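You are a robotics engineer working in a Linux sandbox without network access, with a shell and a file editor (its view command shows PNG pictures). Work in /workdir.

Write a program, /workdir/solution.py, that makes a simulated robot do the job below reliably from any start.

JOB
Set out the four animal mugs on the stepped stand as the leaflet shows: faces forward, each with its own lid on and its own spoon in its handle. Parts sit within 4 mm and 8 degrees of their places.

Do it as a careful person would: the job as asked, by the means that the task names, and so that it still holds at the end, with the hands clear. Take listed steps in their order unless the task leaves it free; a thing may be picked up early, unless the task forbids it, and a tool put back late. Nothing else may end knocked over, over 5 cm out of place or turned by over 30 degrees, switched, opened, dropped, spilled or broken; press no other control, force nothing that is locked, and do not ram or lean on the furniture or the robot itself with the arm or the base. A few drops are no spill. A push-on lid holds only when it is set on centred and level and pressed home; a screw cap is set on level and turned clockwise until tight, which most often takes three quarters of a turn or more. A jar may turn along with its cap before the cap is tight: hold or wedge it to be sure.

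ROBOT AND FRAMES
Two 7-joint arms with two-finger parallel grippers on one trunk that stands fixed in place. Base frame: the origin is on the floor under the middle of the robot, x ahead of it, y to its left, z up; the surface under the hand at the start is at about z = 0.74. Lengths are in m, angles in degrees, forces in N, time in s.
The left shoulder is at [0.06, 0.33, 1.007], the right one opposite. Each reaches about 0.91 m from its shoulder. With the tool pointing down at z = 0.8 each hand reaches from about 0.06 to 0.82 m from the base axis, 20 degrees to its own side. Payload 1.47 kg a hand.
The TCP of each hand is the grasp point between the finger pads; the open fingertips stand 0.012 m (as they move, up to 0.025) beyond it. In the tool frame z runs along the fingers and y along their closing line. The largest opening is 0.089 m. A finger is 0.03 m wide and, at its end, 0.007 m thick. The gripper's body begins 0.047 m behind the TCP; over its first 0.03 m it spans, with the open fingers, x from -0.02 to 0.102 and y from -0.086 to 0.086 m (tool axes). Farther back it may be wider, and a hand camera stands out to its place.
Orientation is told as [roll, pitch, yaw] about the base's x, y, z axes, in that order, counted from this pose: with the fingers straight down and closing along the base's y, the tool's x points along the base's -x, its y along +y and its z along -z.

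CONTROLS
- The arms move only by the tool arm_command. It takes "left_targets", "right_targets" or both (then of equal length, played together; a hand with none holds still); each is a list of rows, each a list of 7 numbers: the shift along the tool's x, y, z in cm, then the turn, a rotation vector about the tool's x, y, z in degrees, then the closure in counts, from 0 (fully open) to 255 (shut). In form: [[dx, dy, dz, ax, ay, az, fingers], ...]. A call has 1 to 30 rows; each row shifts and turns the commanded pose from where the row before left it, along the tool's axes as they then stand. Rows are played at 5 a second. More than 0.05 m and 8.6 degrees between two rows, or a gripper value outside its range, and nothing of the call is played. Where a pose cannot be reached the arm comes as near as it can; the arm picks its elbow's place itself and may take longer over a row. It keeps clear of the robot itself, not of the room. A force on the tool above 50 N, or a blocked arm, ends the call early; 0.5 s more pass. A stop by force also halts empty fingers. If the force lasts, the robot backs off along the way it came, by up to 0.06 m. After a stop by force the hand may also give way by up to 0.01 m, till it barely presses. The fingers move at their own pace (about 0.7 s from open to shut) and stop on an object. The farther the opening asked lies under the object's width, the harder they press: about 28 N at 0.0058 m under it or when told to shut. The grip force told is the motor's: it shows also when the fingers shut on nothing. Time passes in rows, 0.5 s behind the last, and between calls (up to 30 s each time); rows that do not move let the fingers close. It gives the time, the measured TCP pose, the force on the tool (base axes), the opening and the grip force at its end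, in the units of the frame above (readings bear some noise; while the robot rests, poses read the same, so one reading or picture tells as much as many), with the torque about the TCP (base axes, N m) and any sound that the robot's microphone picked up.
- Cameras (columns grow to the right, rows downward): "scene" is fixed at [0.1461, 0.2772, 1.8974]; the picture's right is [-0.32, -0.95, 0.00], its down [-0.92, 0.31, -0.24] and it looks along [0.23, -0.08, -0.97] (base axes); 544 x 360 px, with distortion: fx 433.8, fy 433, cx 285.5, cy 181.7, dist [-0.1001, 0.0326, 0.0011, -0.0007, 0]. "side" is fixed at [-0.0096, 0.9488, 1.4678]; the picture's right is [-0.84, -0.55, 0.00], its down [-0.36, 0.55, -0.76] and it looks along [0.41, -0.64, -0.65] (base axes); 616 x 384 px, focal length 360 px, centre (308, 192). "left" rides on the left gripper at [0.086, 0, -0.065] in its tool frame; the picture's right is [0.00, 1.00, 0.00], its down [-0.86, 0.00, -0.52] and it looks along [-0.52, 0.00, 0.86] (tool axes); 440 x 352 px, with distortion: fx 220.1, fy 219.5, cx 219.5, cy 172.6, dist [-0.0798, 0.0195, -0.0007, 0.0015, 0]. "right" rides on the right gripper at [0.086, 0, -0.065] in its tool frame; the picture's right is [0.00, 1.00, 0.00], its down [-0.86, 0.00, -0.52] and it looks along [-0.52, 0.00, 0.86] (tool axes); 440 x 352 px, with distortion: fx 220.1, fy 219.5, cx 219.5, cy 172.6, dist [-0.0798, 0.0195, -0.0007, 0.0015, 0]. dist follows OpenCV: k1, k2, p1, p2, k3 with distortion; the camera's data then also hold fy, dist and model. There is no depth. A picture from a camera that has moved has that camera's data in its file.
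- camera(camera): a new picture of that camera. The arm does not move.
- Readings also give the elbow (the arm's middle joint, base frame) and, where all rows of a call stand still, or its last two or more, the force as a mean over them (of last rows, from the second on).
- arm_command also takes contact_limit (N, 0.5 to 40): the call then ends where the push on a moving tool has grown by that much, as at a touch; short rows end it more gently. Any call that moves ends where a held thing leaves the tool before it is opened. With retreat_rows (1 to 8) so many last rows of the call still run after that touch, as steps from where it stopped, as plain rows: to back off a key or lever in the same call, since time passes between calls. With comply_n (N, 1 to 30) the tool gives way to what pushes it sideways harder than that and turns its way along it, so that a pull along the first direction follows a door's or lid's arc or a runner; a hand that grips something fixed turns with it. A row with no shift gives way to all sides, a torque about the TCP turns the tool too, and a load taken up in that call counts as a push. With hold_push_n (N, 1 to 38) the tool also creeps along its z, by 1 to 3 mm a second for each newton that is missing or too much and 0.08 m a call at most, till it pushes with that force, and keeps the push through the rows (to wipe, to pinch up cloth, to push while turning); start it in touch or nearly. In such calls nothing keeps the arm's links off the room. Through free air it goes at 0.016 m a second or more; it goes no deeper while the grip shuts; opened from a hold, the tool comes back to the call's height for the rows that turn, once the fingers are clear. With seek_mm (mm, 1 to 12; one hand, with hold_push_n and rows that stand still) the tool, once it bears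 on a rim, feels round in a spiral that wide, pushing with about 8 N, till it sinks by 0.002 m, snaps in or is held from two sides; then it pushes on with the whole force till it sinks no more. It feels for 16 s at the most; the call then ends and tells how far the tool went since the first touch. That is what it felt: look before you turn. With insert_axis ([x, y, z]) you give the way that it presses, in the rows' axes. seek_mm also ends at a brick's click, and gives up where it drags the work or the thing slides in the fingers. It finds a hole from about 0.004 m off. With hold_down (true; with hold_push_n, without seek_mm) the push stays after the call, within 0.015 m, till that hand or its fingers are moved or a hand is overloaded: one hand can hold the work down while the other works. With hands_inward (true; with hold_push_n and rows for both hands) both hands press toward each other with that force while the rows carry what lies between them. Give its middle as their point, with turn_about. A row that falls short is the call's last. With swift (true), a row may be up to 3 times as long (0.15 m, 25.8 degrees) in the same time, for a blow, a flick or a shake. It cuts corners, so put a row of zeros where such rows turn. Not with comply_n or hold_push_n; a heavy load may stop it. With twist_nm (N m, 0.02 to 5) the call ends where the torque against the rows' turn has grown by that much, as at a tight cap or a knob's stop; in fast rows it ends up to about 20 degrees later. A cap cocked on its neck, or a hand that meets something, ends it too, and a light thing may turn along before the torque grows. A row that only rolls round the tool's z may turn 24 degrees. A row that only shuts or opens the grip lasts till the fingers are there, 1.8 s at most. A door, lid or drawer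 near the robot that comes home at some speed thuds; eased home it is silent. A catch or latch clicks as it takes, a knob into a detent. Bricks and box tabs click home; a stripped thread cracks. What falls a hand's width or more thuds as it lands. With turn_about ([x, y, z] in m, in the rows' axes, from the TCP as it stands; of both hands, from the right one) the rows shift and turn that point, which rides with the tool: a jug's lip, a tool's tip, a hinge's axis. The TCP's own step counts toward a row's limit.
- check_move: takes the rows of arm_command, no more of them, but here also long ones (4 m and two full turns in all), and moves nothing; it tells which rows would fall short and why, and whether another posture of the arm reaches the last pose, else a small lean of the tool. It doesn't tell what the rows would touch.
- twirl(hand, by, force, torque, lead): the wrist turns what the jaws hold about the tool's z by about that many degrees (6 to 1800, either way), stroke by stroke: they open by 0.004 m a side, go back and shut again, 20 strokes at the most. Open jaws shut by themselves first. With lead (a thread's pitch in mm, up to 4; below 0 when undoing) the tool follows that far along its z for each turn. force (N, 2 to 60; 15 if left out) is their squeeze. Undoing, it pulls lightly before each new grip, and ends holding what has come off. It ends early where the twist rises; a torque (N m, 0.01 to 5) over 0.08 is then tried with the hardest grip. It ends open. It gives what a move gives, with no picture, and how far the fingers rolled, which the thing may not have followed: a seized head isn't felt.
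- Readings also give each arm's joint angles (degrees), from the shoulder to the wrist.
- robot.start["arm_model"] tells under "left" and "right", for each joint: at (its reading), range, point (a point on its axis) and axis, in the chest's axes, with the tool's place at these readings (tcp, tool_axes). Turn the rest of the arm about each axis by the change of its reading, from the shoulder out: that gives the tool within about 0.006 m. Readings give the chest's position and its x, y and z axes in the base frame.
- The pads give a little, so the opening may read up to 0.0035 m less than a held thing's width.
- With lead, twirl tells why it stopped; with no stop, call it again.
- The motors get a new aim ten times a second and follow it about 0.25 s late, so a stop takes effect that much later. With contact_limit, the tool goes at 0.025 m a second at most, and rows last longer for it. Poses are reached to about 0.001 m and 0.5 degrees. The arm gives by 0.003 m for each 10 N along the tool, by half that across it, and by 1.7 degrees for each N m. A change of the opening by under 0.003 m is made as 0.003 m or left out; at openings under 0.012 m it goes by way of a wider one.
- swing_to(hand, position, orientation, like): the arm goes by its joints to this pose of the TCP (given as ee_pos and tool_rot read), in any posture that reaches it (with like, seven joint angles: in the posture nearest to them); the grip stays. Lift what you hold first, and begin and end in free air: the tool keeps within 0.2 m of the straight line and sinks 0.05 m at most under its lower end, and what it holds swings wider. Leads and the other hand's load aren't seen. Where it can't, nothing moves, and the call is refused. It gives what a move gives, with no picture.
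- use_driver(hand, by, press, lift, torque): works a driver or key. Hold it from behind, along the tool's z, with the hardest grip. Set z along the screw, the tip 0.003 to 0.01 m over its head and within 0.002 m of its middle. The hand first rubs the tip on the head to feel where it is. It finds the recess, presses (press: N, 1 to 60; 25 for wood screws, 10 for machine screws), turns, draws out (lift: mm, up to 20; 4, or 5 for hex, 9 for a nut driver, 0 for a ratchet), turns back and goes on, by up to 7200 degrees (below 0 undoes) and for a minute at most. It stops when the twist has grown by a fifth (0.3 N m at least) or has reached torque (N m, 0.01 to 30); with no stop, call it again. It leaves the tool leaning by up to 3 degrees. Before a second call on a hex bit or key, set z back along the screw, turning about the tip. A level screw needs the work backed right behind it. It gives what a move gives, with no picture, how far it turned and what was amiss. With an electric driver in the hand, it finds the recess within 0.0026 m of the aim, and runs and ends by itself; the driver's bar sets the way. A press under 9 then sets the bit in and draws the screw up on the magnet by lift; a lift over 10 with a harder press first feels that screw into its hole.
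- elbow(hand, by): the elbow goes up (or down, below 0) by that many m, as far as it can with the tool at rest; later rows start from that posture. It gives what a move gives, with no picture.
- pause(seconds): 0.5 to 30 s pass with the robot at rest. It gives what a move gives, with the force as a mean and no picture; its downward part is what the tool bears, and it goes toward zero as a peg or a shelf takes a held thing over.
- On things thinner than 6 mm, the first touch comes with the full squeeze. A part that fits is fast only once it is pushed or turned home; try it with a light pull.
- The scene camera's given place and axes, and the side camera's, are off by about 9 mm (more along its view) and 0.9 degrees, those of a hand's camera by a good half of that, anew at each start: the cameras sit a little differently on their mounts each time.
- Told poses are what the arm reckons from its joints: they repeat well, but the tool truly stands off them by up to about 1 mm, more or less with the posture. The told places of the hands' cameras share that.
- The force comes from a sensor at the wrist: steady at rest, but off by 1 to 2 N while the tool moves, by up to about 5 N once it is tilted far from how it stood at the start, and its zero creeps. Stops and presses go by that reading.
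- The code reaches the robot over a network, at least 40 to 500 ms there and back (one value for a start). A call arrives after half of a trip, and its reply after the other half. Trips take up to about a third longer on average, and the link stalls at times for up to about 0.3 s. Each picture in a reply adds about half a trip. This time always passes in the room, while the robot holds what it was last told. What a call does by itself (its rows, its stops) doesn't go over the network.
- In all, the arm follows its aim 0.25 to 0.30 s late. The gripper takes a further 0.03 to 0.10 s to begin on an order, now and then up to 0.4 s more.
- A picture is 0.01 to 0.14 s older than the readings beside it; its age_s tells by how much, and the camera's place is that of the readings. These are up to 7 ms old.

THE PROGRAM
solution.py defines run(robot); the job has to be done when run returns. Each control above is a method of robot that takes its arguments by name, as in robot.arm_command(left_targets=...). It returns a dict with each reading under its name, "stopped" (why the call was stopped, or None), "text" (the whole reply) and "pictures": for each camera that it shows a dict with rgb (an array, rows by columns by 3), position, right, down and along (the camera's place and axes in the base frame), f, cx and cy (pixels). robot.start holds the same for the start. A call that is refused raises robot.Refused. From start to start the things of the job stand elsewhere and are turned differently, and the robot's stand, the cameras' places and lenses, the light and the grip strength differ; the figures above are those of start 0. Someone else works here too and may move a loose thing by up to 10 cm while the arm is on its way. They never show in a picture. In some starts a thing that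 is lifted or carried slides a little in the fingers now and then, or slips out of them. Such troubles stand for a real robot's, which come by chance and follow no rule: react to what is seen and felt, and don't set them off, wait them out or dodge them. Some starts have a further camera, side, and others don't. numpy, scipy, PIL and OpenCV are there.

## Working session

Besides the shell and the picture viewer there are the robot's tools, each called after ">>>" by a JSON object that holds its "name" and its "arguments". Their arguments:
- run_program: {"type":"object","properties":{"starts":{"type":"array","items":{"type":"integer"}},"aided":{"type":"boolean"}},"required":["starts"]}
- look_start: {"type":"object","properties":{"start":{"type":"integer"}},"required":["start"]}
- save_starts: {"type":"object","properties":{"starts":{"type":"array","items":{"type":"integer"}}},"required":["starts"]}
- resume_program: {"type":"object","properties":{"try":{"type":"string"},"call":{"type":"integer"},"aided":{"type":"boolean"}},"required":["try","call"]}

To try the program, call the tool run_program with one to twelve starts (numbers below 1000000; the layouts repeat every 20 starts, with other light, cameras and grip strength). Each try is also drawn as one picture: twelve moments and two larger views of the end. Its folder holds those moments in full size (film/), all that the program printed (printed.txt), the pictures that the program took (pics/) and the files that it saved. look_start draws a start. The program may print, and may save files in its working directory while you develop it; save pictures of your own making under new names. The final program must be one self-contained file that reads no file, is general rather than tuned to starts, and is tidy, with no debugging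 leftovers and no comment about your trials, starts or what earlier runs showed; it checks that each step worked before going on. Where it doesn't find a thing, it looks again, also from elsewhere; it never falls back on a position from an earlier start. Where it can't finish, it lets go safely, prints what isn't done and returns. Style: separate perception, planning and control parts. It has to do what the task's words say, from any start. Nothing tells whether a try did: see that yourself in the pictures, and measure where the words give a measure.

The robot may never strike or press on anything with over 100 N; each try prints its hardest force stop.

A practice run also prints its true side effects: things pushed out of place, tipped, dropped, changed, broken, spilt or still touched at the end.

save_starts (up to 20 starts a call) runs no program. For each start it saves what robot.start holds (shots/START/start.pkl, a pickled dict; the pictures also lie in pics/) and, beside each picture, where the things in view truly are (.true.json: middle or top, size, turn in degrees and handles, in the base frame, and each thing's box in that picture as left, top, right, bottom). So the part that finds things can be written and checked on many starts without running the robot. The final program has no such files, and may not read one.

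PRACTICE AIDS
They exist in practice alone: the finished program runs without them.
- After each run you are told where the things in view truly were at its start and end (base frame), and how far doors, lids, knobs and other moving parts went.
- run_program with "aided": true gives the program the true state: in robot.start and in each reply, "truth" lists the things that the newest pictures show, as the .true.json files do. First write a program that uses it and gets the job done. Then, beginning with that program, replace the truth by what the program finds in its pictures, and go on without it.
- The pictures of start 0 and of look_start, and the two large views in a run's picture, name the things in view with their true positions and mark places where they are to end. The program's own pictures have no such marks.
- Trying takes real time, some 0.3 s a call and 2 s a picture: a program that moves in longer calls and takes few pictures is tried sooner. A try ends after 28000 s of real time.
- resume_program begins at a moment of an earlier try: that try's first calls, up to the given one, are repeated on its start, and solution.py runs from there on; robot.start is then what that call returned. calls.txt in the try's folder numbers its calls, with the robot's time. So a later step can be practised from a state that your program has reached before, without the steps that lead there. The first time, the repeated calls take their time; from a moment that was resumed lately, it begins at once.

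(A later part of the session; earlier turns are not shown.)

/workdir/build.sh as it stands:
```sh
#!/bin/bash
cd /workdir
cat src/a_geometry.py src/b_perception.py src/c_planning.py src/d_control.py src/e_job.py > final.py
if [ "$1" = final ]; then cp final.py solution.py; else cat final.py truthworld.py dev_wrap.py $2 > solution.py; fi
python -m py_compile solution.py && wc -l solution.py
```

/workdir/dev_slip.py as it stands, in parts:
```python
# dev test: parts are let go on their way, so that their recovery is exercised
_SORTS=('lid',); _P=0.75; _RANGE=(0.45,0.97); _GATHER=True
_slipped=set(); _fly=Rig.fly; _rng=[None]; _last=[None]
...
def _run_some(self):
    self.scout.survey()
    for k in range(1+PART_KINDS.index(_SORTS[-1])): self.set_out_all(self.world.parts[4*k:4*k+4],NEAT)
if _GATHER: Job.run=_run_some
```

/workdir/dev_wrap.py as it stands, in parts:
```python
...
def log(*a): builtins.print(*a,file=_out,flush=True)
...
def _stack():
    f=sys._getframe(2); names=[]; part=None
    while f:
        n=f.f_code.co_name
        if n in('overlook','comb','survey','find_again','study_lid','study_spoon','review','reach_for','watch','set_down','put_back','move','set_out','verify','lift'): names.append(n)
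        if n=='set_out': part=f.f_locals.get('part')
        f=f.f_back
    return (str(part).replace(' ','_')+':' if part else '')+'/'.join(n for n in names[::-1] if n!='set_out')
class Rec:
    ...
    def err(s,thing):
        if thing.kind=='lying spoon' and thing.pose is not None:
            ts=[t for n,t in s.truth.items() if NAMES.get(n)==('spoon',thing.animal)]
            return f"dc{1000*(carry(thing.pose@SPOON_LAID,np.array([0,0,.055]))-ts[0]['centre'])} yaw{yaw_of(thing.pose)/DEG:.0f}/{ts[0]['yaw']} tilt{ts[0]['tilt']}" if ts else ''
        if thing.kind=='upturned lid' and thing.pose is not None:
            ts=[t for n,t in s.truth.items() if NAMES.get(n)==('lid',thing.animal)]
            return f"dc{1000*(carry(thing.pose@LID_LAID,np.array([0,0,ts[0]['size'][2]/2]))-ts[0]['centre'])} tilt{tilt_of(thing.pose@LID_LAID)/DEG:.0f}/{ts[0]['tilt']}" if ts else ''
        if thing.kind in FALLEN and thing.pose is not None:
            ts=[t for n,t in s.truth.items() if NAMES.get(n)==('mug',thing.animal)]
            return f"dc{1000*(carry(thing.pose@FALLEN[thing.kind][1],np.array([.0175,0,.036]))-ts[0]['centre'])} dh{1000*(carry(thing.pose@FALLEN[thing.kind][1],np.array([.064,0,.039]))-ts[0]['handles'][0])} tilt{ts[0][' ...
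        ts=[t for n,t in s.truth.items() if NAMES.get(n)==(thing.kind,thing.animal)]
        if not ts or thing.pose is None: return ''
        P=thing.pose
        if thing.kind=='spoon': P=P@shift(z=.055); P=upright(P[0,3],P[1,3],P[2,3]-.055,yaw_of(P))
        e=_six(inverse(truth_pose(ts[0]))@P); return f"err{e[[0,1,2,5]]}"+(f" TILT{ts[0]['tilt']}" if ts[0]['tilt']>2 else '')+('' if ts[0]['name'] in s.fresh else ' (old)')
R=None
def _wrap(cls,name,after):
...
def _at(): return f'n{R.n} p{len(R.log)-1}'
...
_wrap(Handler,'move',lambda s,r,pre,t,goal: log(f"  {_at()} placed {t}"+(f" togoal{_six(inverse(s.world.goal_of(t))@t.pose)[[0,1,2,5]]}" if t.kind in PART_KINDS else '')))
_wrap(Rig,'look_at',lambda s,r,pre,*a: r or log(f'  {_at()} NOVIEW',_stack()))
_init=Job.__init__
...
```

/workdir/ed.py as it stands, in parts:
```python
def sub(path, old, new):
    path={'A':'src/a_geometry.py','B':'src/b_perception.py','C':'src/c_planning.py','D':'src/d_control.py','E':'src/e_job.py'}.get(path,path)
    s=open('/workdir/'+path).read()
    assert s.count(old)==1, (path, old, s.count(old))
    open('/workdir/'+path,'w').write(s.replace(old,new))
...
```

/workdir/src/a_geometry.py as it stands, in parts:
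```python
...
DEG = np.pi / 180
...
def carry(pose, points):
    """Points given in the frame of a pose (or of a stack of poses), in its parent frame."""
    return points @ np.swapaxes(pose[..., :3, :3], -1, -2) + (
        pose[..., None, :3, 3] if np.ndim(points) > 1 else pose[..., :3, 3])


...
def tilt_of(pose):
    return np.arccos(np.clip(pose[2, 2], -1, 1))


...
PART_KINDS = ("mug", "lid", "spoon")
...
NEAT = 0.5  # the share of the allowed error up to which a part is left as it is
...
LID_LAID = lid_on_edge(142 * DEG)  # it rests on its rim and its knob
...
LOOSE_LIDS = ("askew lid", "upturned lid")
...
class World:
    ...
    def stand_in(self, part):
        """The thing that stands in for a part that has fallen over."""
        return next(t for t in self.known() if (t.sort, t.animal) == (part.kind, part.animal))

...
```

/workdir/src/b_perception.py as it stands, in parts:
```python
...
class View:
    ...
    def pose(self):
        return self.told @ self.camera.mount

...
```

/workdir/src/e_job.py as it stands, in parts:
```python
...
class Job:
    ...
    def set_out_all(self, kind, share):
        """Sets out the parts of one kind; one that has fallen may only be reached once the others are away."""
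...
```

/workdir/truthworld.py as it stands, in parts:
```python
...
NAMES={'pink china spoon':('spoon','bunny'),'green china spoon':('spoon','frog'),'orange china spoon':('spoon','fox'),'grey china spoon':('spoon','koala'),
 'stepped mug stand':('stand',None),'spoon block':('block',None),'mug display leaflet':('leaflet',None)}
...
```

```bash
cd /workdir && cat ed.py odd.py pv.py sheet2.py truthworld.py; cat runs/039*/dev.txt | grep -E "SLIP|CASE" | head -30
```

```text
def sub(path, old, new):
    path={'A':'src/a_geometry.py','B':'src/b_perception.py','C':'src/c_planning.py','D':'src/d_control.py','E':'src/e_job.py'}.get(path,path)
    s=open('/workdir/'+path).read()
    assert s.count(old)==1, (path, old, s.count(old))
    open('/workdir/'+path,'w').write(s.replace(old,new))
def between(path,a,b):
    path={'A':'src/a_geometry.py','B':'src/b_perception.py','C':'src/c_planning.py','D':'src/d_control.py','E':'src/e_job.py'}.get(path,path)
    s=open('/workdir/'+path).read(); i=s.index(a); return s[i:s.index(b,i+1)] if b else s[i:]
import sys,re,glob
import numpy as np
def nums(l,key):
    m=re.search(key+r'\[([^\]]*)\]',l); return np.array(m.group(1).split(),float) if m else None
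for d in sorted(sum([glob.glob('runs/'+p+'*') for p in sys.argv[1:]],[])):
    print('==',d); last=None
    for l in open(d+'/dev.txt'):
        l=l.rstrip(); show=False
        if re.search('FAIL|STOP|SETBACK|FIND|NOVIEW|REFUSED|RELAY|Traceback|Error|still missing: \\[.+\\]',l): show=True
        if 'shows' in l and 'review' in l: continue
        e=nums(l,'err'); dd=nums(l,' d')
        if e is not None and l.startswith('  n'):
            yaw=abs((e[3]+90)%180-90) if 'lid' in l else abs(e[3])
            if np.hypot(e[0],e[1])>(3.6 if 'spoon' in l else 2.6) or yaw>(4 if 'lid' in l else 3) or abs(e[2])>5: show=True
        if ' held ' in l and dd is not None and (np.abs(dd[:3]).max()>12 or np.abs(dd[3:]).max()>8): show=True
        if ' marks ' in l:
            v=eval(l[l.index('['):])
            if not v or 0.4<np.mean(v)<0.75: show=True
        if l.startswith('TRUE'):
            bad=[]
            for t in l[5:].split(' | '):
                e=nums(t,' ')
                if np.linalg.norm(e[:3])>2.4 or abs(e[3])>3: bad.append(t)
            print('  TRUE worst:',bad); continue
        if l.startswith('survey'):
            g=[float(x) for x in re.findall(r"': ([\d.]+)",l)]
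            if max(g)>0.03: print('  glare',g)
        if l.startswith('PRINT') and ('Not in' in l or 'Cannot' in l or 'Cannot' in l): show=True
        key=re.sub(r'n\d+ p\d+','',l)
        if show and key!=last: print(re.sub(r'\s+',' ',l)[:190]); last=key
from data import *
import sys,time,os
exe('src/a_geometry.py','src/b_perception.py','src/c_planning.py','truthworld.py')
import __main__ as M
globals().update({k:v for k,v in M.__dict__.items() if not k.startswith('__')})
def mkview(e,cams): 
    r=e['read']; side=e['side']; pose=M.shift(*r[side+'_ee_pos']); pose[:3,:3]=M.Rotation.from_euler('xyz',r[side+'_tool_rot'],degrees=True).as_matrix()
    v=M.View(cams[e['side']],e['pic'],pose@M.FINGERS_DOWN,r[side+'_grip_width']); v.e=e; v.tool=pose@M.FINGERS_DOWN; return v
def tworld(e):
    w=M.World([[.06,.33,1.007],[.06,-.33,1.007]]); P=M.truth_poses(e['truth'].values())
    for t in w.things: t.pose=P.get((t.kind,t.animal))
    return w
def draw(v,things,others=(),scale=3,crop=None,gain=1.2,mask=True,spacing=2.5):
    rgb=v.rgb*gain
    if mask: rgb=rgb+(1-v.free[...,None])*np.array([0,0,50])
    im=cv2.resize(rgb.clip(0,255).astype(np.uint8)[:,:,::-1],None,fx=scale,fy=scale,interpolation=cv2.INTER_CUBIC)
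    for t in things:
        P,n=M.outline(v,t,others,spacing)
        if len(P):
            for u in v.project(M.carry(t.pose,P)): cv2.circle(im,(int(round((u[0]+.5)*scale-.5)),int(round((u[1]+.5)*scale-.5))),1 if scale>2 else 0,(255,255,0),-1)
    if crop is not None:
        c,h=crop; c=v.project(c); c=np.clip(np.round(c),h,np.array(v.rgb.shape[1::-1])-h).astype(int); im=im[(c[1]-h)*scale:(c[1]+h)*scale,(c[0]-h)*scale:(c[0]+h)*scale]
    return np.ascontiguousarray(im)
def six(T): return np.r_[1000*T[:3,3],np.degrees(M.rotvec_of(T))]
def cams_of(d):
    m=pickle.load(open('mounts.pkl','rb'))[d]; cams={}
    for s,(mount,wood) in m.items():
        c=cams[s]=M.Camera(); c.mount=mount; c.wood=wood; c.calibrated=True
    return cams
def part_of(w,e): a,k=e['tag'].split('_')[:2]; return w.part(k,a)
def run_dir(s): return sorted(glob.glob(f'runs/*_start{s}'))[-1]
_LL={}
def entry(s,i):
    d=run_dir(s) if not isinstance(s,str) else s
    if d not in _LL: _LL.clear(); _LL[d]=pickle.load(open(d+'/log.pkl','rb'))[1]
    e=dict(_LL[d][i]); e['pic']=dict(e['pic']); e['pic']['rgb']=cv2.imdecode(e['pic']['rgb'],1); e['i']=i; e['final_mounts']=_LL[d][-1]['mounts']; return e
def view_of(e):
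    cams={}
    for s,(m,w,c) in e['final_mounts'].items():
        k=cams[s]=M.Camera(); k.mount=m; k.wood=w; k.calibrated=True
    return mkview(e,cams)
def bworld(e):
    w=M.World([[.06,.33,1.007],[.06,-.33,1.007]])
    for t in w.things: t.pose=e['belief'].get((t.kind,t.animal))
    return w
def tagpart(w,e): a,k=e['tag'].split(':')[0].split('_'); return w.part(k,a)
import json
def raw_views(d,ref,lo,hi,opening=None):
    """views of an unaided run's pictures, with the mounts of the dev entry ref"""
    cams={}
    for s,(m,w,c) in ref['final_mounts'].items():
        k=cams[s]=M.Camera(); k.mount=m; k.wood=w; k.calibrated=True
    out=[]
    for f in sorted(glob.glob(d+'/pics/*.png'),key=lambda f:int(os.path.basename(f).split('_')[0])):
        n,side=os.path.basename(f)[:-4].split('_')
        if side in cams and lo<=int(n)<=hi:
            pic=json.load(open(f[:-4]+'.json')); pic['rgb']=cv2.imread(f)[:,:,::-1].copy()
            told=M.shift(*pic['position']); told[:3,:3]=np.array([pic['right'],pic['down'],pic['along']]).T
            v=M.View(cams[side],pic,told@M.inverse(M.CAMERA_ON_TOOL),opening or M.WIDE_OPEN); v.n=int(n); v.side=side; out.append(v)
    return out
import sys,glob,os,cv2,numpy as np
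d,lo,hi=sys.argv[1],int(sys.argv[2]),int(sys.argv[3]); cols=int(sys.argv[4]) if len(sys.argv)>4 else 4
fs=[f for f in sorted(glob.glob(d+'/pics/*.png'),key=lambda f:int(os.path.basename(f).split('_')[0])) if lo<=int(os.path.basename(f).split('_')[0])<=hi]
ims=[]
for f in fs:
    im=cv2.resize(cv2.imread(f),(440,352)); cv2.putText(im,os.path.basename(f)[:-4],(5,18),0,.6,(0,255,255),2); ims.append(im)
while len(ims)%cols: ims.append(np.zeros_like(ims[0]))
cv2.imwrite('v/x.png',np.vstack([np.hstack(ims[i:i+cols]) for i in range(0,len(ims),cols)]))
# development helpers: truth -> poses
NAMES={'pink china spoon':('spoon','bunny'),'green china spoon':('spoon','frog'),'orange china spoon':('spoon','fox'),'grey china spoon':('spoon','koala'),
 'stepped mug stand':('stand',None),'spoon block':('block',None),'mug display leaflet':('leaflet',None)}
for _a in ANIMALS:
    for _k in ('mug','lid'): NAMES[f'{_a} {_k}']=(_k,_a)
def truth_pose(t):
    kind=NAMES[t['name']][0]; c=t['centre']; T=upright(c[0],c[1],t['foot_top_z'][0],t['yaw']*DEG)
    if kind=='mug': T=T@shift(x=-0.0175)
    if kind=='leaflet': T=T@shift(y=-0.0965)
    return T
def truth_poses(things): return {NAMES[t['name']]:truth_pose(t) for t in things if t['name'] in NAMES}
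SLIP bunny lid n218 p49 [490.6 182.2 987.2]
CASE bunny lid 50 54 58 [0.622, 0.166, 0.771] 20
SLIP koala lid n282 p61 [517.9  90.  961.9]
CASE koala lid 62 66 70 [0.658, 0.088, 0.778] 56
SLIP fox lid n339 p73 [357.6 272.9 954.7]
CASE fox lid 74 78 82 [0.354, 0.216, 0.803] 83
SLIP frog lid n185 p42 [424.6 105.7 993.2]
CASE frog lid 43 47 51 [0.424, 0.107, 0.892] 0
SLIP bunny lid n242 p54 [477.6 228.1 981.2]
CASE bunny lid 55 59 63 [0.54, 0.271, 0.762] 0
SLIP koala lid n300 p66 [439.5  99.9 954.6]
CASE koala lid 67 71 75 [0.441, 0.089, 0.891] 7
SLIP fox lid n357 p78 [396.4 185.5 958.8]
CASE fox lid 79 83 87 [0.396, 0.194, 0.839] 52
SLIP frog lid n195 p45 [422.   10.  952.1]
CASE frog lid 46 50 54 [0.235, -0.078, 0.758] 0
SLIP koala lid n286 p64 [334.7  89.1 922.8]
CASE koala lid 65 69 73 [0.332, 0.095, 0.852] 9
SLIP fox lid n343 p76 [433.8 186.1 997. ]
CASE fox lid 77 81 85 [0.356, 0.168, 0.804] 67
SLIP frog lid n200 p47 [459.1 215.6 966.5]
CASE frog lid 48 52 56 [0.455, 0.213, 0.892] 0
SLIP bunny lid n264 p59 [655.2 102.5 915.7]
CASE bunny lid 60 64 68 [0.649, 0.104, 0.762] 0
SLIP koala lid n331 p74 [496.5 338.  969.4]
CASE koala lid 75 79 83 [0.525, 0.364, 0.804] 73
SLIP fox lid n390 p86 [593.8 215.6 944.2]
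CASE fox lid 87 91 95 [0.55, 0.159, 0.777] 167
SLIP frog lid n270 p60 [610.7 230.2 950.9]
CASE frog lid 61 65 69 [0.617, 0.183, 0.853] 16
```

```bash
cd /workdir && python - <<'E'
from ed import *
sub('dev_wrap.py',"""        if thing.kind=='upturned lid' and thing.pose is not None:
            ts=[t for n,t in s.truth.items() if NAMES.get(n)==('lid',thing.animal)]
            return f"dc{1000*(carry(thing.pose@LID_LAID,np.array([0,0,ts[0]['size'][2]/2]))-ts[0]['centre'])} tilt{tilt_of(thing.pose@LID_LAID)/DEG:.0f}/{ts[0]['tilt']}" if ts else ''
""","""        if thing.kind in LOOSE_LIDS and thing.pose is not None:
            ts=[t for n,t in s.truth.items() if NAMES.get(n)==('lid',thing.animal)]
            return f"dc{1000*(carry(thing.pose@thing.laid,np.array([0,0,ts[0]['size'][2]/2]))-ts[0]['centre'])} tilt{tilt_of(thing.pose@thing.laid)/DEG:.0f}/{ts[0]['tilt']}" if ts else ''
""")
sub('dev_wrap.py',"'set_out','verify','lift')","'set_out','verify','lift','find_loose','rescue','put_aside','search')")
sub('dev_wrap.py',"_wrap(Rig,'look_at'","""_wrap(Perception,'find_loose_lid',lambda s,r,pre,views,lid,mid: log(f"  {_at()} FIND_LOOSE {lid} at{1000*mid}",(f"{s.world.stand_in(lid)} {R.err(s.world.stand_in(lid))}" if r else 'no')))
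_wrap(Perception,'lies_level',lambda s,r,pre,views,lid: r or log(f"  {_at()} FAIL not level {lid} {R.err(lid)}"))
_wrap(Rig,'look_at'""")
sub('dev_slip.py',"_P=0.75; _RANGE=(0.45,0.97); _GATHER=True","_P=0.5; _RANGE=(0.45,0.97); _GATHER=False")
sub('dev_slip.py',"self.set_out_all(self.world.parts[4*k:4*k+4],NEAT)","self.set_out_all(PART_KINDS[k],NEAT)")
E
./build.sh dev dev_slip.py; ls runs | tail -15
```

```text
2456 solution.py
038_start5118
038_start5139
038_start5160
038_start5184
038_start5210
038_start5221
038_start5242
039_start400
039_start401
039_start402
039_start403
039_start405
039_start406
039_start407
039_start413
```

>>> {"name": "run_program", "arguments": {"starts": [400,402,403,413], "aided": true}}

```text
start 400: the program ran to its end; ended at 753 s after 436 calls; force stops 0; side effects: none; picture: runs/040_start400/film.png
truly, at the start (base frame, m): stepped mug stand middle [0.39, 0.209, 0.773], turned -89.0 degrees; bunny mug middle [0.286, 0.487, 0.776], turned -118.0 degrees; bunny lid middle [0.303, -0.253, 0.762], turned 124.0 degrees; pink china spoon middle [0.489, -0.064, 0.803], turned -90.0 degrees; frog mug middle [0.587, 0.589, 0.776], turned 134.0 degrees; frog lid middle [0.262, -0.033, 0.758], turned -83.0 degrees; green china spoon middle [0.489, -0.168, 0.803], turned -90.0 degrees; fox mug middle [0.445, 0.481, 0.776], turned -123.0 degrees; fox lid middle [0.387, -0.134, 0.758], turned -82.0 degrees; orange china spoon middle [0.489, -0.116, 0.803], turned -90.0 degrees; koala mug middle [0.333, 0.696, 0.776], turned -18.0 degrees; koala lid middle [0.655, -0.025, 0.758], turned -176.0 degrees; grey china spoon middle [0.489, -0.012, 0.803], turned -90.0 degrees; spoon block middle [0.49, -0.09, 0.758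], turned -90.0 degrees; mug display leaflet middle [0.734, 0.259, 0.873], turned -84.0 degrees
truly, at the end (base frame, m): stepped mug stand middle [0.39, 0.209, 0.773], turned -89.0 degrees; bunny mug middle [0.449, 0.288, 0.838], turned -88.0 degrees; bunny lid middle [0.448, 0.304, 0.889], turned -88.0 degrees; pink china spoon middle [0.45, 0.241, 0.877], turned -89.0 degrees; frog mug middle [0.452, 0.133, 0.838], turned -89.0 degrees; frog lid middle [0.453, 0.15, 0.885], turned -90.0 degrees; green china spoon middle [0.453, 0.087, 0.877], turned -89.0 degrees; fox mug middle [0.333, 0.286, 0.8], turned -89.0 degrees; fox lid middle [0.333, 0.304, 0.847], turned -90.0 degrees; orange china spoon middle [0.333, 0.24, 0.839], turned -89.0 degrees; koala mug middle [0.336, 0.131, 0.8], turned -89.0 degrees; koala lid middle [0.337, 0.148, 0.847], turned -89.0 degrees; grey china spoon middle [0.337, 0.084, 0.839], turned -89.0 degrees; red glass pane middle [0.355, -0.645, 0.794], turned -90.0 degrees; red glass pane middle [0.355, -0.725, 0.794], turned -90.0 degrees; red glass pane middle [0.355, -0.805, 0.794], turned -90.0 degrees
All parts are in their places.

start 402: the program ran to its end; ended at 977 s after 580 calls; force stops 0; side effects: none; picture: runs/040_start402/film.png
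truly, at the start (base frame, m): stepped mug stand middle [0.377, 0.2, 0.773], turned -92.0 degrees; bunny mug middle [0.307, 0.455, 0.776], turned -7.0 degrees; bunny lid middle [0.403, -0.236, 0.762], turned -95.0 degrees; pink china spoon middle [0.546, -0.092, 0.803], turned -82.0 degrees; frog mug middle [0.455, 0.688, 0.776], turned -66.0 degrees; frog lid middle [0.28, -0.033, 0.758], turned -92.0 degrees; green china spoon middle [0.56, -0.195, 0.803], turned -82.0 degrees; fox mug middle [0.452, 0.469, 0.776], turned -110.0 degrees; fox lid middle [0.39, -0.125, 0.758], turned -117.0 degrees; orange china spoon middle [0.553, -0.144, 0.803], turned -82.0 degrees; koala mug middle [0.301, 0.628, 0.776], turned 108.0 degrees; koala lid middle [0.581, 0.08, 0.758], turned -161.0 degrees; grey china spoon middle [0.539, -0.041, 0.803], turned -82.0 degrees; mug display leaflet middle [0.765, 0.182, 0.873], turned -90.0 degrees; spoon block middle [0.551, -0.118, 0.758], turned -82.0 degrees
truly, at the end (base frame, m): stepped mug stand middle [0.377, 0.2, 0.773], turned -92.0 degrees; bunny mug middle [0.439, 0.274, 0.838], turned -90.0 degrees; bunny lid middle [0.482, 0.225, 0.824], turned -104.0 degrees; pink china spoon middle [0.44, 0.228, 0.877], turned -92.0 degrees; frog mug middle [0.436, 0.121, 0.838], turned -92.0 degrees; frog lid middle [0.435, 0.139, 0.885], turned -93.0 degrees; green china spoon middle [0.434, 0.074, 0.877], turned -92.0 degrees; fox mug middle [0.324, 0.279, 0.8], turned -92.0 degrees; fox lid middle [0.326, 0.297, 0.847], turned -92.0 degrees; orange china spoon middle [0.323, 0.232, 0.839], turned -92.0 degrees; koala mug middle [0.321, 0.124, 0.8], turned -92.0 degrees; koala lid middle [0.322, 0.142, 0.847], turned -92.0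 degrees; grey china spoon middle [0.319, 0.077, 0.839], turned -92.0 degrees; red glass pane middle [0.355, -0.645, 0.794], turned -90.0 degrees; red glass pane middle [0.355, -0.725, 0.794], turned -90.0 degrees; teal glass pane middle [0.455, -0.645, 0.794], turned -90.0 degrees
Not in place: the bunny lid (no way to take the bunny lid)

start 403: the program ran to its end; ended at 1416 s after 889 calls; force stops 0; side effects: frog mug lid is still touched; picture: runs/040_start403/film.png
truly, at the start (base frame, m): stepped mug stand middle [0.385, 0.16, 0.773], turned -90.0 degrees; bunny mug middle [0.273, 0.385, 0.776], turned -94.0 degrees; bunny lid middle [0.573, 0.027, 0.762], turned -43.0 degrees; pink china spoon middle [0.452, -0.098, 0.803], turned -101.0 degrees; frog mug middle [0.445, 0.543, 0.776], turned -53.0 degrees; frog lid middle [0.323, -0.112, 0.758], turned -35.0 degrees; green china spoon middle [0.432, -0.2, 0.803], turned -101.0 degrees; fox mug middle [0.583, 0.392, 0.776], turned 39.0 degrees; fox lid middle [0.563, -0.089, 0.758], turned -5.0 degrees; orange china spoon middle [0.442, -0.149, 0.803], turned -101.0 degrees; koala mug middle [0.296, 0.539, 0.776], turned 64.0 degrees; koala lid middle [0.298, -0.253, 0.758], turned -117.0 degrees; grey china spoon middle [0.461, -0.047, 0.803], turned -101.0 degrees; spoon block middle [0.448, -0.124, 0.758], turned -101.0 degrees; mug display leaflet middle [0.754, 0.071, 0.873], turned -92.0 degrees
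truly, at the end (base frame, m): stepped mug stand middle [0.385, 0.16, 0.773], turned -90.0 degrees; bunny mug middle [0.446, 0.238, 0.838], turned -90.0 degrees; bunny lid middle [0.447, 0.256, 0.889], turned -90.0 degrees; pink china spoon middle [0.447, 0.192, 0.877], turned -90.0 degrees; frog mug middle [0.443, 0.082, 0.838], turned -90.0 degrees; frog lid middle [0.174, -0.378, 0.741], turned -85.0 degrees; green china spoon middle [0.443, 0.036, 0.877], turned -91.0 degrees; fox mug middle [0.33, 0.237, 0.8], turned -91.0 degrees; fox lid middle [0.331, 0.256, 0.847], turned -90.0 degrees; orange china spoon middle [0.329, 0.191, 0.839], turned -90.0 degrees; koala mug middle [0.33, 0.082, 0.8], turned -91.0 degrees; koala lid middle [0.33, 0.1, 0.847], turned -91.0 degrees; grey china spoon middle [0.329, 0.036, 0.839], turned -90.0 degrees; red glass pane middle [0.355, -0.695, 0.794], turned -90.0 degrees; red glass pane middle [0.355, -0.775, 0.794], turned -90.0 degrees; teal glass pane middle [0.455, -0.695, 0.794], turned -90.0 degrees
Not in place: the frog lid (no way to take the frog askew lid)

start 413: the program ran to its end; ended at 1633 s after 1035 calls; force stops 0; side effects: none; picture: runs/040_start413/film.png
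truly, at the start (base frame, m): stepped mug stand middle [0.461, 0.162, 0.773], turned 5.0 degrees; bunny mug middle [0.382, 0.485, 0.776], turned -103.0 degrees; bunny lid middle [0.432, -0.278, 0.762], turned -4.0 degrees; pink china spoon middle [0.57, -0.121, 0.803], turned -97.0 degrees; frog mug middle [0.533, 0.581, 0.776], turned 126.0 degrees; frog lid middle [0.317, -0.037, 0.758], turned -89.0 degrees; green china spoon middle [0.557, -0.224, 0.803], turned -97.0 degrees; fox mug middle [0.532, 0.421, 0.776], turned 88.0 degrees; fox lid middle [0.38, -0.165, 0.758], turned -86.0 degrees; orange china spoon middle [0.564, -0.173, 0.803], turned -97.0 degrees; koala mug middle [0.385, 0.662, 0.776], turned 132.0 degrees; koala lid middle [0.449, -0.058, 0.758], turned 108.0 degrees; grey china spoon middle [0.576, -0.069, 0.803], turned -97.0 degrees; spoon block middle [0.568, -0.147, 0.758], turned -97.0 degrees; mug display leaflet middle [0.783, 0.127, 0.873], turned -102.0 degrees
truly, at the end (base frame, m): stepped mug stand middle [0.461, 0.162, 0.773], turned 5.0 degrees; bunny mug middle [0.382, 0.215, 0.838], turned 4.0 degrees; bunny lid middle [0.365, 0.214, 0.889], turned 4.0 degrees; pink china spoon middle [0.429, 0.218, 0.877], turned 4.0 degrees; frog mug middle [0.534, 0.228, 0.838], turned 4.0 degrees; frog lid middle [0.516, 0.227, 0.885], turned 4.0 degrees; green china spoon middle [0.581, 0.232, 0.877], turned 5.0 degrees; fox mug middle [0.389, 0.1, 0.8], turned 3.0 degrees; fox lid middle [0.373, 0.1, 0.847], turned 2.0 degrees; orange china spoon middle [0.436, 0.103, 0.839], turned 5.0 degrees; koala mug middle [0.545, 0.113, 0.8], turned 4.0 degrees; koala lid middle [0.528, 0.112, 0.847], turned 4.0 degrees; grey china spoon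 middle [0.591, 0.116, 0.839], turned 4.0 degrees; red glass pane middle [0.405, -0.695, 0.794], turned -90.0 degrees; red glass pane middle [0.405, -0.775, 0.794], turned -90.0 degrees; red glass pane middle [0.405, -0.855, 0.794], turned -90.0 degrees
All parts are in their places.
```

```bash
cd /workdir && python odd.py 040 | cut -c1-170 | head -230; grep -h -E "SLIP|LANDED" runs/040*/dev.txt
```

```text
== runs/040_start400
  TRUE worst: []
== runs/040_start402
  glare [0.0, 0.08]
 n174 p41 measure frog lid FAIL m-0.02 d[-0. 0. -0.] err[ 16.5 -77.3 0. -1.1]
 SETBACK move n176 p41: the frog lid is not where it was
 n184 p43 measure frog lid FAIL m0.02 d[-0. 0. -0.] err[ 16.5 -77.3 0. -1.1]
 n184 p43 FIND_AGAIN frog lid d[ -16.6 76.3 -0. 0. -0. -179.4] err[ 1.4 -0.7 -0. 179.5]
 SETBACK move n248 p54: the bunny lid is not where it was
 n256 p56 measure bunny lid FAIL m0.00 d[-0. -0. 0.] err[467.5 34.3 -62. 9.4]
 n256 p56 FIND_AGAIN bunny lid d[-466. 42.2 62. 0. -0. 170.9] err[ 0.9 0.1 0. -179.7]
 SETBACK move n266 p58: no way to take the bunny lid
 n271 p59 measure koala lid ok m0.63 d[ 0.3 3. -0.1] err[ 1.1 -2.5 -0. 179.8]
 SETBACK move n298 p62: the koala lid is not where it was
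 n307 p64 measure koala lid FAIL m-0.01 d[-0. -0. 0.] err[ 91.7 -56.5 11. -59.1] TILT35
 n307 p64 find_missing(2) still missing: ['koala lid']
 n310 p65 find_missing(3) still missing: ['koala lid']
 n313 p66 find_missing(4) still missing: ['koala lid']
 n329 p70 FIND_LOOSE koala lid at[636. 160. 760.] koala askew lid dc[-0.6 -1. -0.1] tilt36/35
 n329 p70 FIND_AGAIN koala lid OTHER WAY UP
 SETBACK move n350 p74: the koala lid is not where it was
 n361 p76 FIND_AGAIN koala lid d err[ 0.1 0.2 -0. 179.5]
 SETBACK move n428 p90: no way to take the bunny lid
 n491 p104 shows bunny mug ok m0.64 g0.81 err[-0.2 3.1 -0. -2.1]
 n491 p104 nudge bunny mug d[0.5 0.1 0.1] misfit0.50 err[ 0.2 3.1 -0. -2. ]
 SETBACK move n554 p118: no way to take the bunny lid
PRINT Not in place: the bunny lid (no way to take the bunny lid)
  TRUE worst: ['bunny lid [ 66.5  43.  -65.  -14. ]']
== runs/040_start403
 n75 p18 measure frog mug FAIL m0.01 d[-0. 0. -0.] err[-73.8 -52.2 -0. -2.5]
 SETBACK move n75 p18: the frog mug is not where it was
 n84 p20 measure frog mug FAIL m0.00 d[-0. 0. -0.] err[-73.8 -52.2 -0. -2.5]
 n84 p20 FIND_AGAIN frog mug d[72.5 55.1 0. -0. 0. 3.3] err[ 1. -0.4 0. 0.8]
 SETBACK move n200 p44: the frog lid is not where it was
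 n208 p46 measure frog lid FAIL m0.03 d[0. 0. 0.] err[-272.8 174.1 46. 49.4] TILT58
 n208 p46 find_missing(2) still missing: ['frog lid']
 n211 p47 find_missing(3) still missing: ['frog lid']
 n214 p48 find_missing(4) still missing: ['frog lid']
 n226 p51 NOVIEW frog_lid:find_again/find_loose
 n226 p51 FIND_LOOSE frog lid at[ 188. -376. 760.] frog askew lid dc[-3.9 -0. 1.9] tilt42/58
 n226 p51 FIND_AGAIN frog lid OTHER WAY UP
 SETBACK move n226 p51: no way to take the frog askew lid
 SETBACK move n288 p62: the koala lid is not where it was
 n296 p64 measure koala lid FAIL m0.07 d[0. 0. 0.] err[222.1 18.3 0. -6.7]
 n296 p64 FIND_AGAIN koala lid d[-218.3 -43.2 -0. 0. 0. -173.4] err[ 0.3 0.7 -0. 179.9]
 SETBACK move n364 p78: no way to take the frog askew lid
 n393 p85 shows frog mug ok m0.50 g0.77 err[ 1.7 2.4 0. -2.2]
 SETBACK move n483 p106: no way to take the frog askew lid
 n528 p118 find_missing(10) still missing: ['frog lid']
 n551 p122 find_missing(14) still missing: ['frog lid']
 n571 p126 find_missing(18) still missing: ['frog lid']
 n590 p130 find_missing(22) still missing: ['frog lid']
 n601 p133 NOVIEW search/find_loose
 n601 p133 FIND_LOOSE frog lid at[ 188. -376. 768.] frog askew lid dc[ 5.2 -3.7 8.6] tilt54/58
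 SETBACK move n605 p134: the frog askew lid has turned
 SETBACK move n613 p136: the fingers did not come around the frog askew lid
 SETBACK move n613 p136: no way to take the frog askew lid
 n659 p148 find_missing(10) still missing: ['frog lid']
 n682 p152 find_missing(14) still missing: ['frog lid']
 n702 p156 find_missing(18) still missing: ['frog lid']
 n721 p160 find_missing(22) still missing: ['frog lid']
 n732 p163 NOVIEW search/find_loose
 n732 p163 shows frog askew lid FAIL m0.29 g0.64 dc[ 8.6 -6.3 13.8] tilt56/58
 n732 p163 FIND_LOOSE frog lid at[ 188. -376. 760.] no
 n745 p167 shows frog askew lid FAIL m0.17 g0.03 dc[500.9 314.4 71.8] tilt106/58
 n745 p167 FIND_LOOSE frog lid at[692. -80. 832.] no
 n758 p171 FIND_LOOSE frog lid at[445.8 98.2 886. ] frog askew lid dc[275.5 480.2 112.7] tilt20/58
 n758 p171 shows frog mug ok m0.61 g0.65 err[ 1.4 2.3 0. -2.1]
 SETBACK move n758 p171: no way to take the frog askew lid
 n761 p172 shows frog mug ok m0.50 g0.70 err[ 1.4 2.3 0. -2.1]
 SETBACK move n785 p177: no way to take the frog mug
 SETBACK move n785 p177: no way to take the frog askew lid
 SETBACK move n785 p177: no way to take the frog mug
 SETBACK move n785 p177: no way to take the frog askew lid
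 SETBACK move n785 p177: no way to take the frog mug
 SETBACK move n785 p177: no way to take the frog askew lid
 SETBACK move n785 p177: no way to take the frog mug
 SETBACK move n785 p177: no way to take the frog askew lid
 SETBACK move n785 p177: no way to take the frog mug
 SETBACK move n785 p177: no way to take the frog askew lid
 SETBACK move n785 p177: no way to take the frog mug
 SETBACK move n785 p177: no way to take the frog askew lid
 SETBACK move n785 p177: no way to take the frog mug
 SETBACK move n785 p177: no way to take the frog askew lid
 SETBACK move n785 p177: no way to take the frog mug
 SETBACK move n785 p177: no way to take the frog askew lid
 SETBACK move n785 p177: no way to take the frog mug
 SETBACK move n785 p177: no way to take the frog askew lid
 SETBACK move n785 p177: no way to take the frog mug
 SETBACK move n785 p177: no way to take the frog askew lid
 SETBACK move n785 p177: no way to take the frog mug
 SETBACK move n785 p177: no way to take the frog askew lid
 SETBACK move n785 p177: no way to take the frog mug
 SETBACK move n785 p177: no way to take the frog askew lid
 SETBACK move n785 p177: no way to take the frog mug
 SETBACK move n785 p177: no way to take the frog askew lid
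 SETBACK move n785 p177: no way to take the frog mug
 SETBACK move n785 p177: no way to take the frog askew lid
 SETBACK move n785 p177: no way to take the frog mug
 SETBACK move n785 p177: no way to take the frog askew lid
 SETBACK move n785 p177: no way to take the frog mug
 SETBACK move n785 p177: no way to take the frog askew lid
 SETBACK move n785 p177: no way to take the frog mug
 SETBACK move n785 p177: no way to take the frog askew lid
 SETBACK move n785 p177: no way to take the frog mug
 SETBACK move n785 p177: no way to take the frog askew lid
 SETBACK move n785 p177: no way to take the frog mug
 SETBACK move n785 p177: no way to take the frog askew lid
 SETBACK move n785 p177: no way to take the frog mug
 SETBACK move n785 p177: no way to take the frog askew lid
 SETBACK move n785 p177: no way to take the frog mug
 SETBACK move n785 p177: no way to take the frog askew lid
 SETBACK move n785 p177: no way to take the frog mug
 SETBACK move n785 p177: no way to take the frog askew lid
 SETBACK move n785 p177: no way to take the frog mug
 SETBACK move n785 p177: no way to take the frog askew lid
 SETBACK move n785 p177: no way to take the frog mug
 SETBACK move n819 p184: no way to take the frog askew lid
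 SETBACK move n848 p190: no way to take the frog mug
 SETBACK move n848 p190: no way to take the frog askew lid
 SETBACK move n848 p190: no way to take the frog mug
 SETBACK move n848 p190: no way to take the frog askew lid
 SETBACK move n848 p190: no way to take the frog mug
 SETBACK move n848 p190: no way to take the frog askew lid
 SETBACK move n848 p190: no way to take the frog mug
 SETBACK move n848 p190: no way to take the frog askew lid
 SETBACK move n848 p190: no way to take the frog mug
 SETBACK move n848 p190: no way to take the frog askew lid
 SETBACK move n848 p190: no way to take the frog mug
 SETBACK move n848 p190: no way to take the frog askew lid
 SETBACK move n848 p190: no way to take the frog mug
 SETBACK move n848 p190: no way to take the frog askew lid
 SETBACK move n848 p190: no way to take the frog mug
 SETBACK move n848 p190: no way to take the frog askew lid
 SETBACK move n848 p190: no way to take the frog mug
 SETBACK move n848 p190: no way to take the frog askew lid
 SETBACK move n848 p190: no way to take the frog mug
 SETBACK move n848 p190: no way to take the frog askew lid
 SETBACK move n848 p190: no way to take the frog mug
 SETBACK move n848 p190: no way to take the frog askew lid
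 SETBACK move n848 p190: no way to take the frog mug
PRINT Not in place: the frog lid (no way to take the frog askew lid)
  TRUE worst: ['frog lid [ 477.5 -269.  -173.     5. ]']
== runs/040_start413
 n170 p40 measure frog lid ok m0.59 d[ 0.9 -2.2 -0.5] err[ -1.1 2.4 0. -179.9]
 SETBACK move n191 p42: the frog lid is not where it was
 n200 p44 measure frog lid FAIL m0.04 d[ 0. -0. 0.] err[-25.2 220.5 4. 133.1] TILT125
 n200 p44 find_missing(2) still missing: ['frog lid']
 n203 p45 find_missing(3) still missing: ['frog lid']
 n206 p46 find_missing(4) still missing: ['frog lid']
 n219 p50 FIND_LOOSE frog lid at[436. 160. 816.] frog upturned lid dc[-0.1 1.5 -0.5] tilt125/125
 n219 p50 FIND_AGAIN frog lid OTHER WAY UP
 SETBACK move n219 p50: no way to take the frog upturned lid
 n250 p58 FIND_AGAIN frog upturned lid d[ 0. 0.2 0.2 0.4 -0.6 1.3] dc[-0.4 1.5 -0.2] tilt124/125
 SETBACK move n250 p58: no way to take the frog upturned lid
 STOP 258 frog_lid:rescue/put_aside/move/lift stopped in row 5 (left hand): the held thing left the tool; the commanded pose is now the measured one
 SETBACK move n263 p60: the koala mug is not where it was
 n271 p62 FIND_AGAIN koala mug d[-6. 3.7 0. 0. 0. 9. ] err[ 1.6 -1. 4. -0.1] TILT5
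 SETBACK move n271 p62: no way to take the frog upturned lid
 n274 p63 measure koala mug ok m0.44 d[-1.7 2.7 -3.1] err[-0.1 1.8 4. -3.2] TILT5
 n277 p64 measure koala mug FAIL m0.33 d[0.2 0.1 0. ] err[ 0. 1.8 4. -3.2] TILT5
 SETBACK move n279 p64: the koala mug is not where it was
 n286 p66 FIND_AGAIN koala mug d[ 2.2 -2.9 0. -0. 0. 3.3] err[ 2. -1.2 4. 0.1] TILT5
 SETBACK move n286 p66: no way to take the frog upturned lid
 n296 p68 measure koala mug ok m0.59 d[ 1.2 -0.7 1. ] err[ 1.8 -2.5 4. 0.9] TILT5
 n325 p74 FIND_AGAIN frog upturned lid d[-0.9 0.3 0.2 0.2 -1.1 0.7] dc[ 0.3 0.8 -0. ] tilt124/125
frog upturned lid left grasp[ 0. 28. 90.] cost3.7 RELAY t 542.7
 SETBACK move n346 p78: the frog lid is not where it was
 n355 p80 find_missing(2) still missing: ['frog lid']
 n358 p81 find_missing(3) still missing: ['frog lid']
 n361 p82 find_missing(4) still missing: ['frog lid']
 n374 p86 FIND_LOOSE frog lid at[404. 632. 768.] frog upturned lid dc[-0.5 1.6 -0.7] tilt142/143
 n374 p86 FIND_AGAIN frog lid OTHER WAY UP
 SETBACK move n408 p90: the bunny lid is not where it was
 n418 p92 measure bunny lid FAIL m0.00 d[0. 0. 0.] err[ -37.9 -369.3 -24. -7.4]
 n418 p92 FIND_AGAIN bunny lid d[-10.2 371. 24. -0. 0. 6.9] err[-0.3 -0.1 0. -0.5]
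 SETBACK move n462 p101: the fingers did not come around the frog upturned lid
 SETBACK move n480 p105: the frog lid is not where it was
 n488 p107 FIND_AGAIN frog lid d err[-0.1 -0.1 -0. -3.1]
 n496 p109 measure frog lid ok m0.65 d[ 1.3 -2.6 -0.1] err[ 1.3 -2.4 0. -0.5]
 n579 p126 measure koala lid ok m0.58 d[ 1.3 -1.9 0.2] err[ 1.6 -2.8 -0. -0.2]
 n610 p133 measure fox lid ok m0.63 d[ 1.3 -1.9 0.6] err[ -1.2 2.4 -0. -179.3]
 SETBACK move n629 p135: the fox lid is not where it was
 n638 p137 measure fox lid FAIL m0.06 d[0. 0. 0.] err[ 67.9 -148.1 -0. -54.3]
 n638 p137 FIND_AGAIN fox lid d[-160.5 31.1 0. -0. 0. -125. ] err[ -0.6 0.4 -0. -179.3]
 n719 p155 held bunny spoon m0.39 d[ 0. -0.8 -5. -0.4 -0. 0. ] togoal[ 0.1 -0.2 73.1 -0.3 0. -0.2] err[-0.9 -0.2 -6.9 0.8]
 n723 p156 held bunny spoon m0.02 d[ 0. 0. 0. -0. 0. 0.] togoal[ 1. -0.2 -7.8 -0.3 0. 0.3] err[-0.1 0.2 -6.8 0.3]
 n726 p157 held bunny spoon m0.38 d[ 0. -0.8 -0.3 -0.4 -0. -0. ] togoal[ 1.3 0.1 72.7 -0.7 -0. 0.3] err[-0.9 -1. -7.4 0.3]
 n730 p158 held bunny spoon m0.35 d[ 0. -0.2 0.9 -0.2 -0. -0. ] togoal[-2.9 -0.4 37.3 -0.4 -0.4 -0.2] err[-0.1 -0.8 -6.7 0.8]
 n733 p159 held bunny spoon m0.41 d[ 0. 0.4 -1.5 0. -0. -0. ] togoal[ 1. 1. 72. -0.9 -0.2 0.3] err[-0.1 -0.6 -8. 0.3]
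 n737 p160 held bunny spoon m0.04 d[ 0. 0. 0. -0. 0. -0.] togoal[ 3.3 0.7 -8.7 -0.2 -0.1 -0.2] err[-0.6 0.4 -7.7 0.8]
 n740 p161 held bunny spoon m0.38 d[ 0. 0.1 -2.9 0.1 -0. -0. ] togoal[ 1. -0.7 68.5 -0.7 -0.2 -0.2] err[ 0.1 0.2 -11.5 0.8]
 n744 p162 held bunny spoon m0.39 d[ 0. -0.8 -0.4 -0.4 -0. 0. ] togoal[-5.7 -0. 36.3 -0.5 -0.1 0.3] err[ -0.9 0.1 -11.7 0.3]
 n747 p163 held bunny spoon m0.39 d[ 0. 0.9 -1.7 0.4 -0. 0. ] togoal[-2.2 -0.9 66.6 -0.7 -0.1 -0.2] err[ -0.3 -0.2 -13.4 0.8]
 n751 p164 held bunny spoon m0.40 d[ 0. 1.1 -3.2 0.4 -0. -0. ] togoal[ 5.3 1.2 31.4 0.4 0. 0.3] err[ -0.7 0.6 -16.6 0.3]
 n760 p165 held bunny spoon m0.19 d[ 0. -1.6 -1.9 -0.4 -0. -0. ] togoal[ 112.2 -351.4 3.7 1. -1. -102.1] err[ -1.9 0.7 -18.3 -0.1]
 n763 p166 held bunny spoon m0.29 d[ 0. 0.8 -1.7 0.3 -0. 0. ] togoal[ 114. -352.1 -90. 1.2 -1.7 -102.1] err[ -1.7 1.1 -20.1 -0.1]
 n766 p167 held bunny spoon m0.18 d[ 0. -0.1 -2.4 0.1 -0. -0. ] togoal[ 113.9 -351.6 -2. 1.2 -1.4 -102.1] err[ -1. 1.1 -25. 0.9]
 n770 p168 held bunny spoon m0.35 d[ 0. 0.6 -4.1 0.3 -0. 0. ] togoal[ 114.2 -349.1 -75.5 1.4 -1.6 -102.1] err[ -1.6 0.9 -29.6 0.9]
 SETBACK move n773 p168: the bunny spoon does not go into its seat
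 n777 p169 shows bunny spoon ok m0.28 g0.80 err[-3.3 -0.6 -0. -9.1]
 n866 p189 BELIES bunny mug FAIL m0.16 err[ 0.3 2.5 -0. -1.8]
 SETBACK move n866 p189: the bunny mug is not where it was
 n873 p191 FIND_AGAIN bunny mug d[ 0. 0. -0. 0. 0. -0.] err[ 0.3 2.5 -0. -1.8]
 n1022 p222 shows bunny mug ok m0.33 g0.84 err[-2.8 0.5 -0. 0.4]
 n1022 p222 shows bunny spoon ok m0.25 g0.80 err[-3.4 1.3 -0. 0.4]
  TRUE worst: ['bunny mug [ 3.4 -0.   0.  -1. ]']
SLIP bunny lid n240 p54 [482.7 219.6 981.3]
LANDED [('bunny lid', [0.482, 0.225, 0.824], 0)]
SLIP koala lid n290 p62 [460.6 130.4 979.3]
LANDED [('koala lid', [0.654, 0.158, 0.772], 35)]
SLIP frog lid n192 p44 [420.5   8.6 953. ]
LANDED [('frog lid', [0.174, -0.398, 0.741], 58)]
SLIP koala lid n282 p62 [358.  -36.2 915.5]
LANDED [('koala lid', [0.358, -0.037, 0.758], 0)]
SLIP frog lid n184 p42 [481.8 137.4 935.4]
LANDED [('frog lid', [0.447, 0.145, 0.792], 125)]
SLIP bunny lid n400 p90 [450.4  93.3 933.8]
LANDED [('bunny lid', [0.451, 0.093, 0.786], 0)]
SLIP fox lid n623 p135 [398.   -2.3 900.2]
LANDED [('fox lid', [0.399, -0.002, 0.758], 0)]
```

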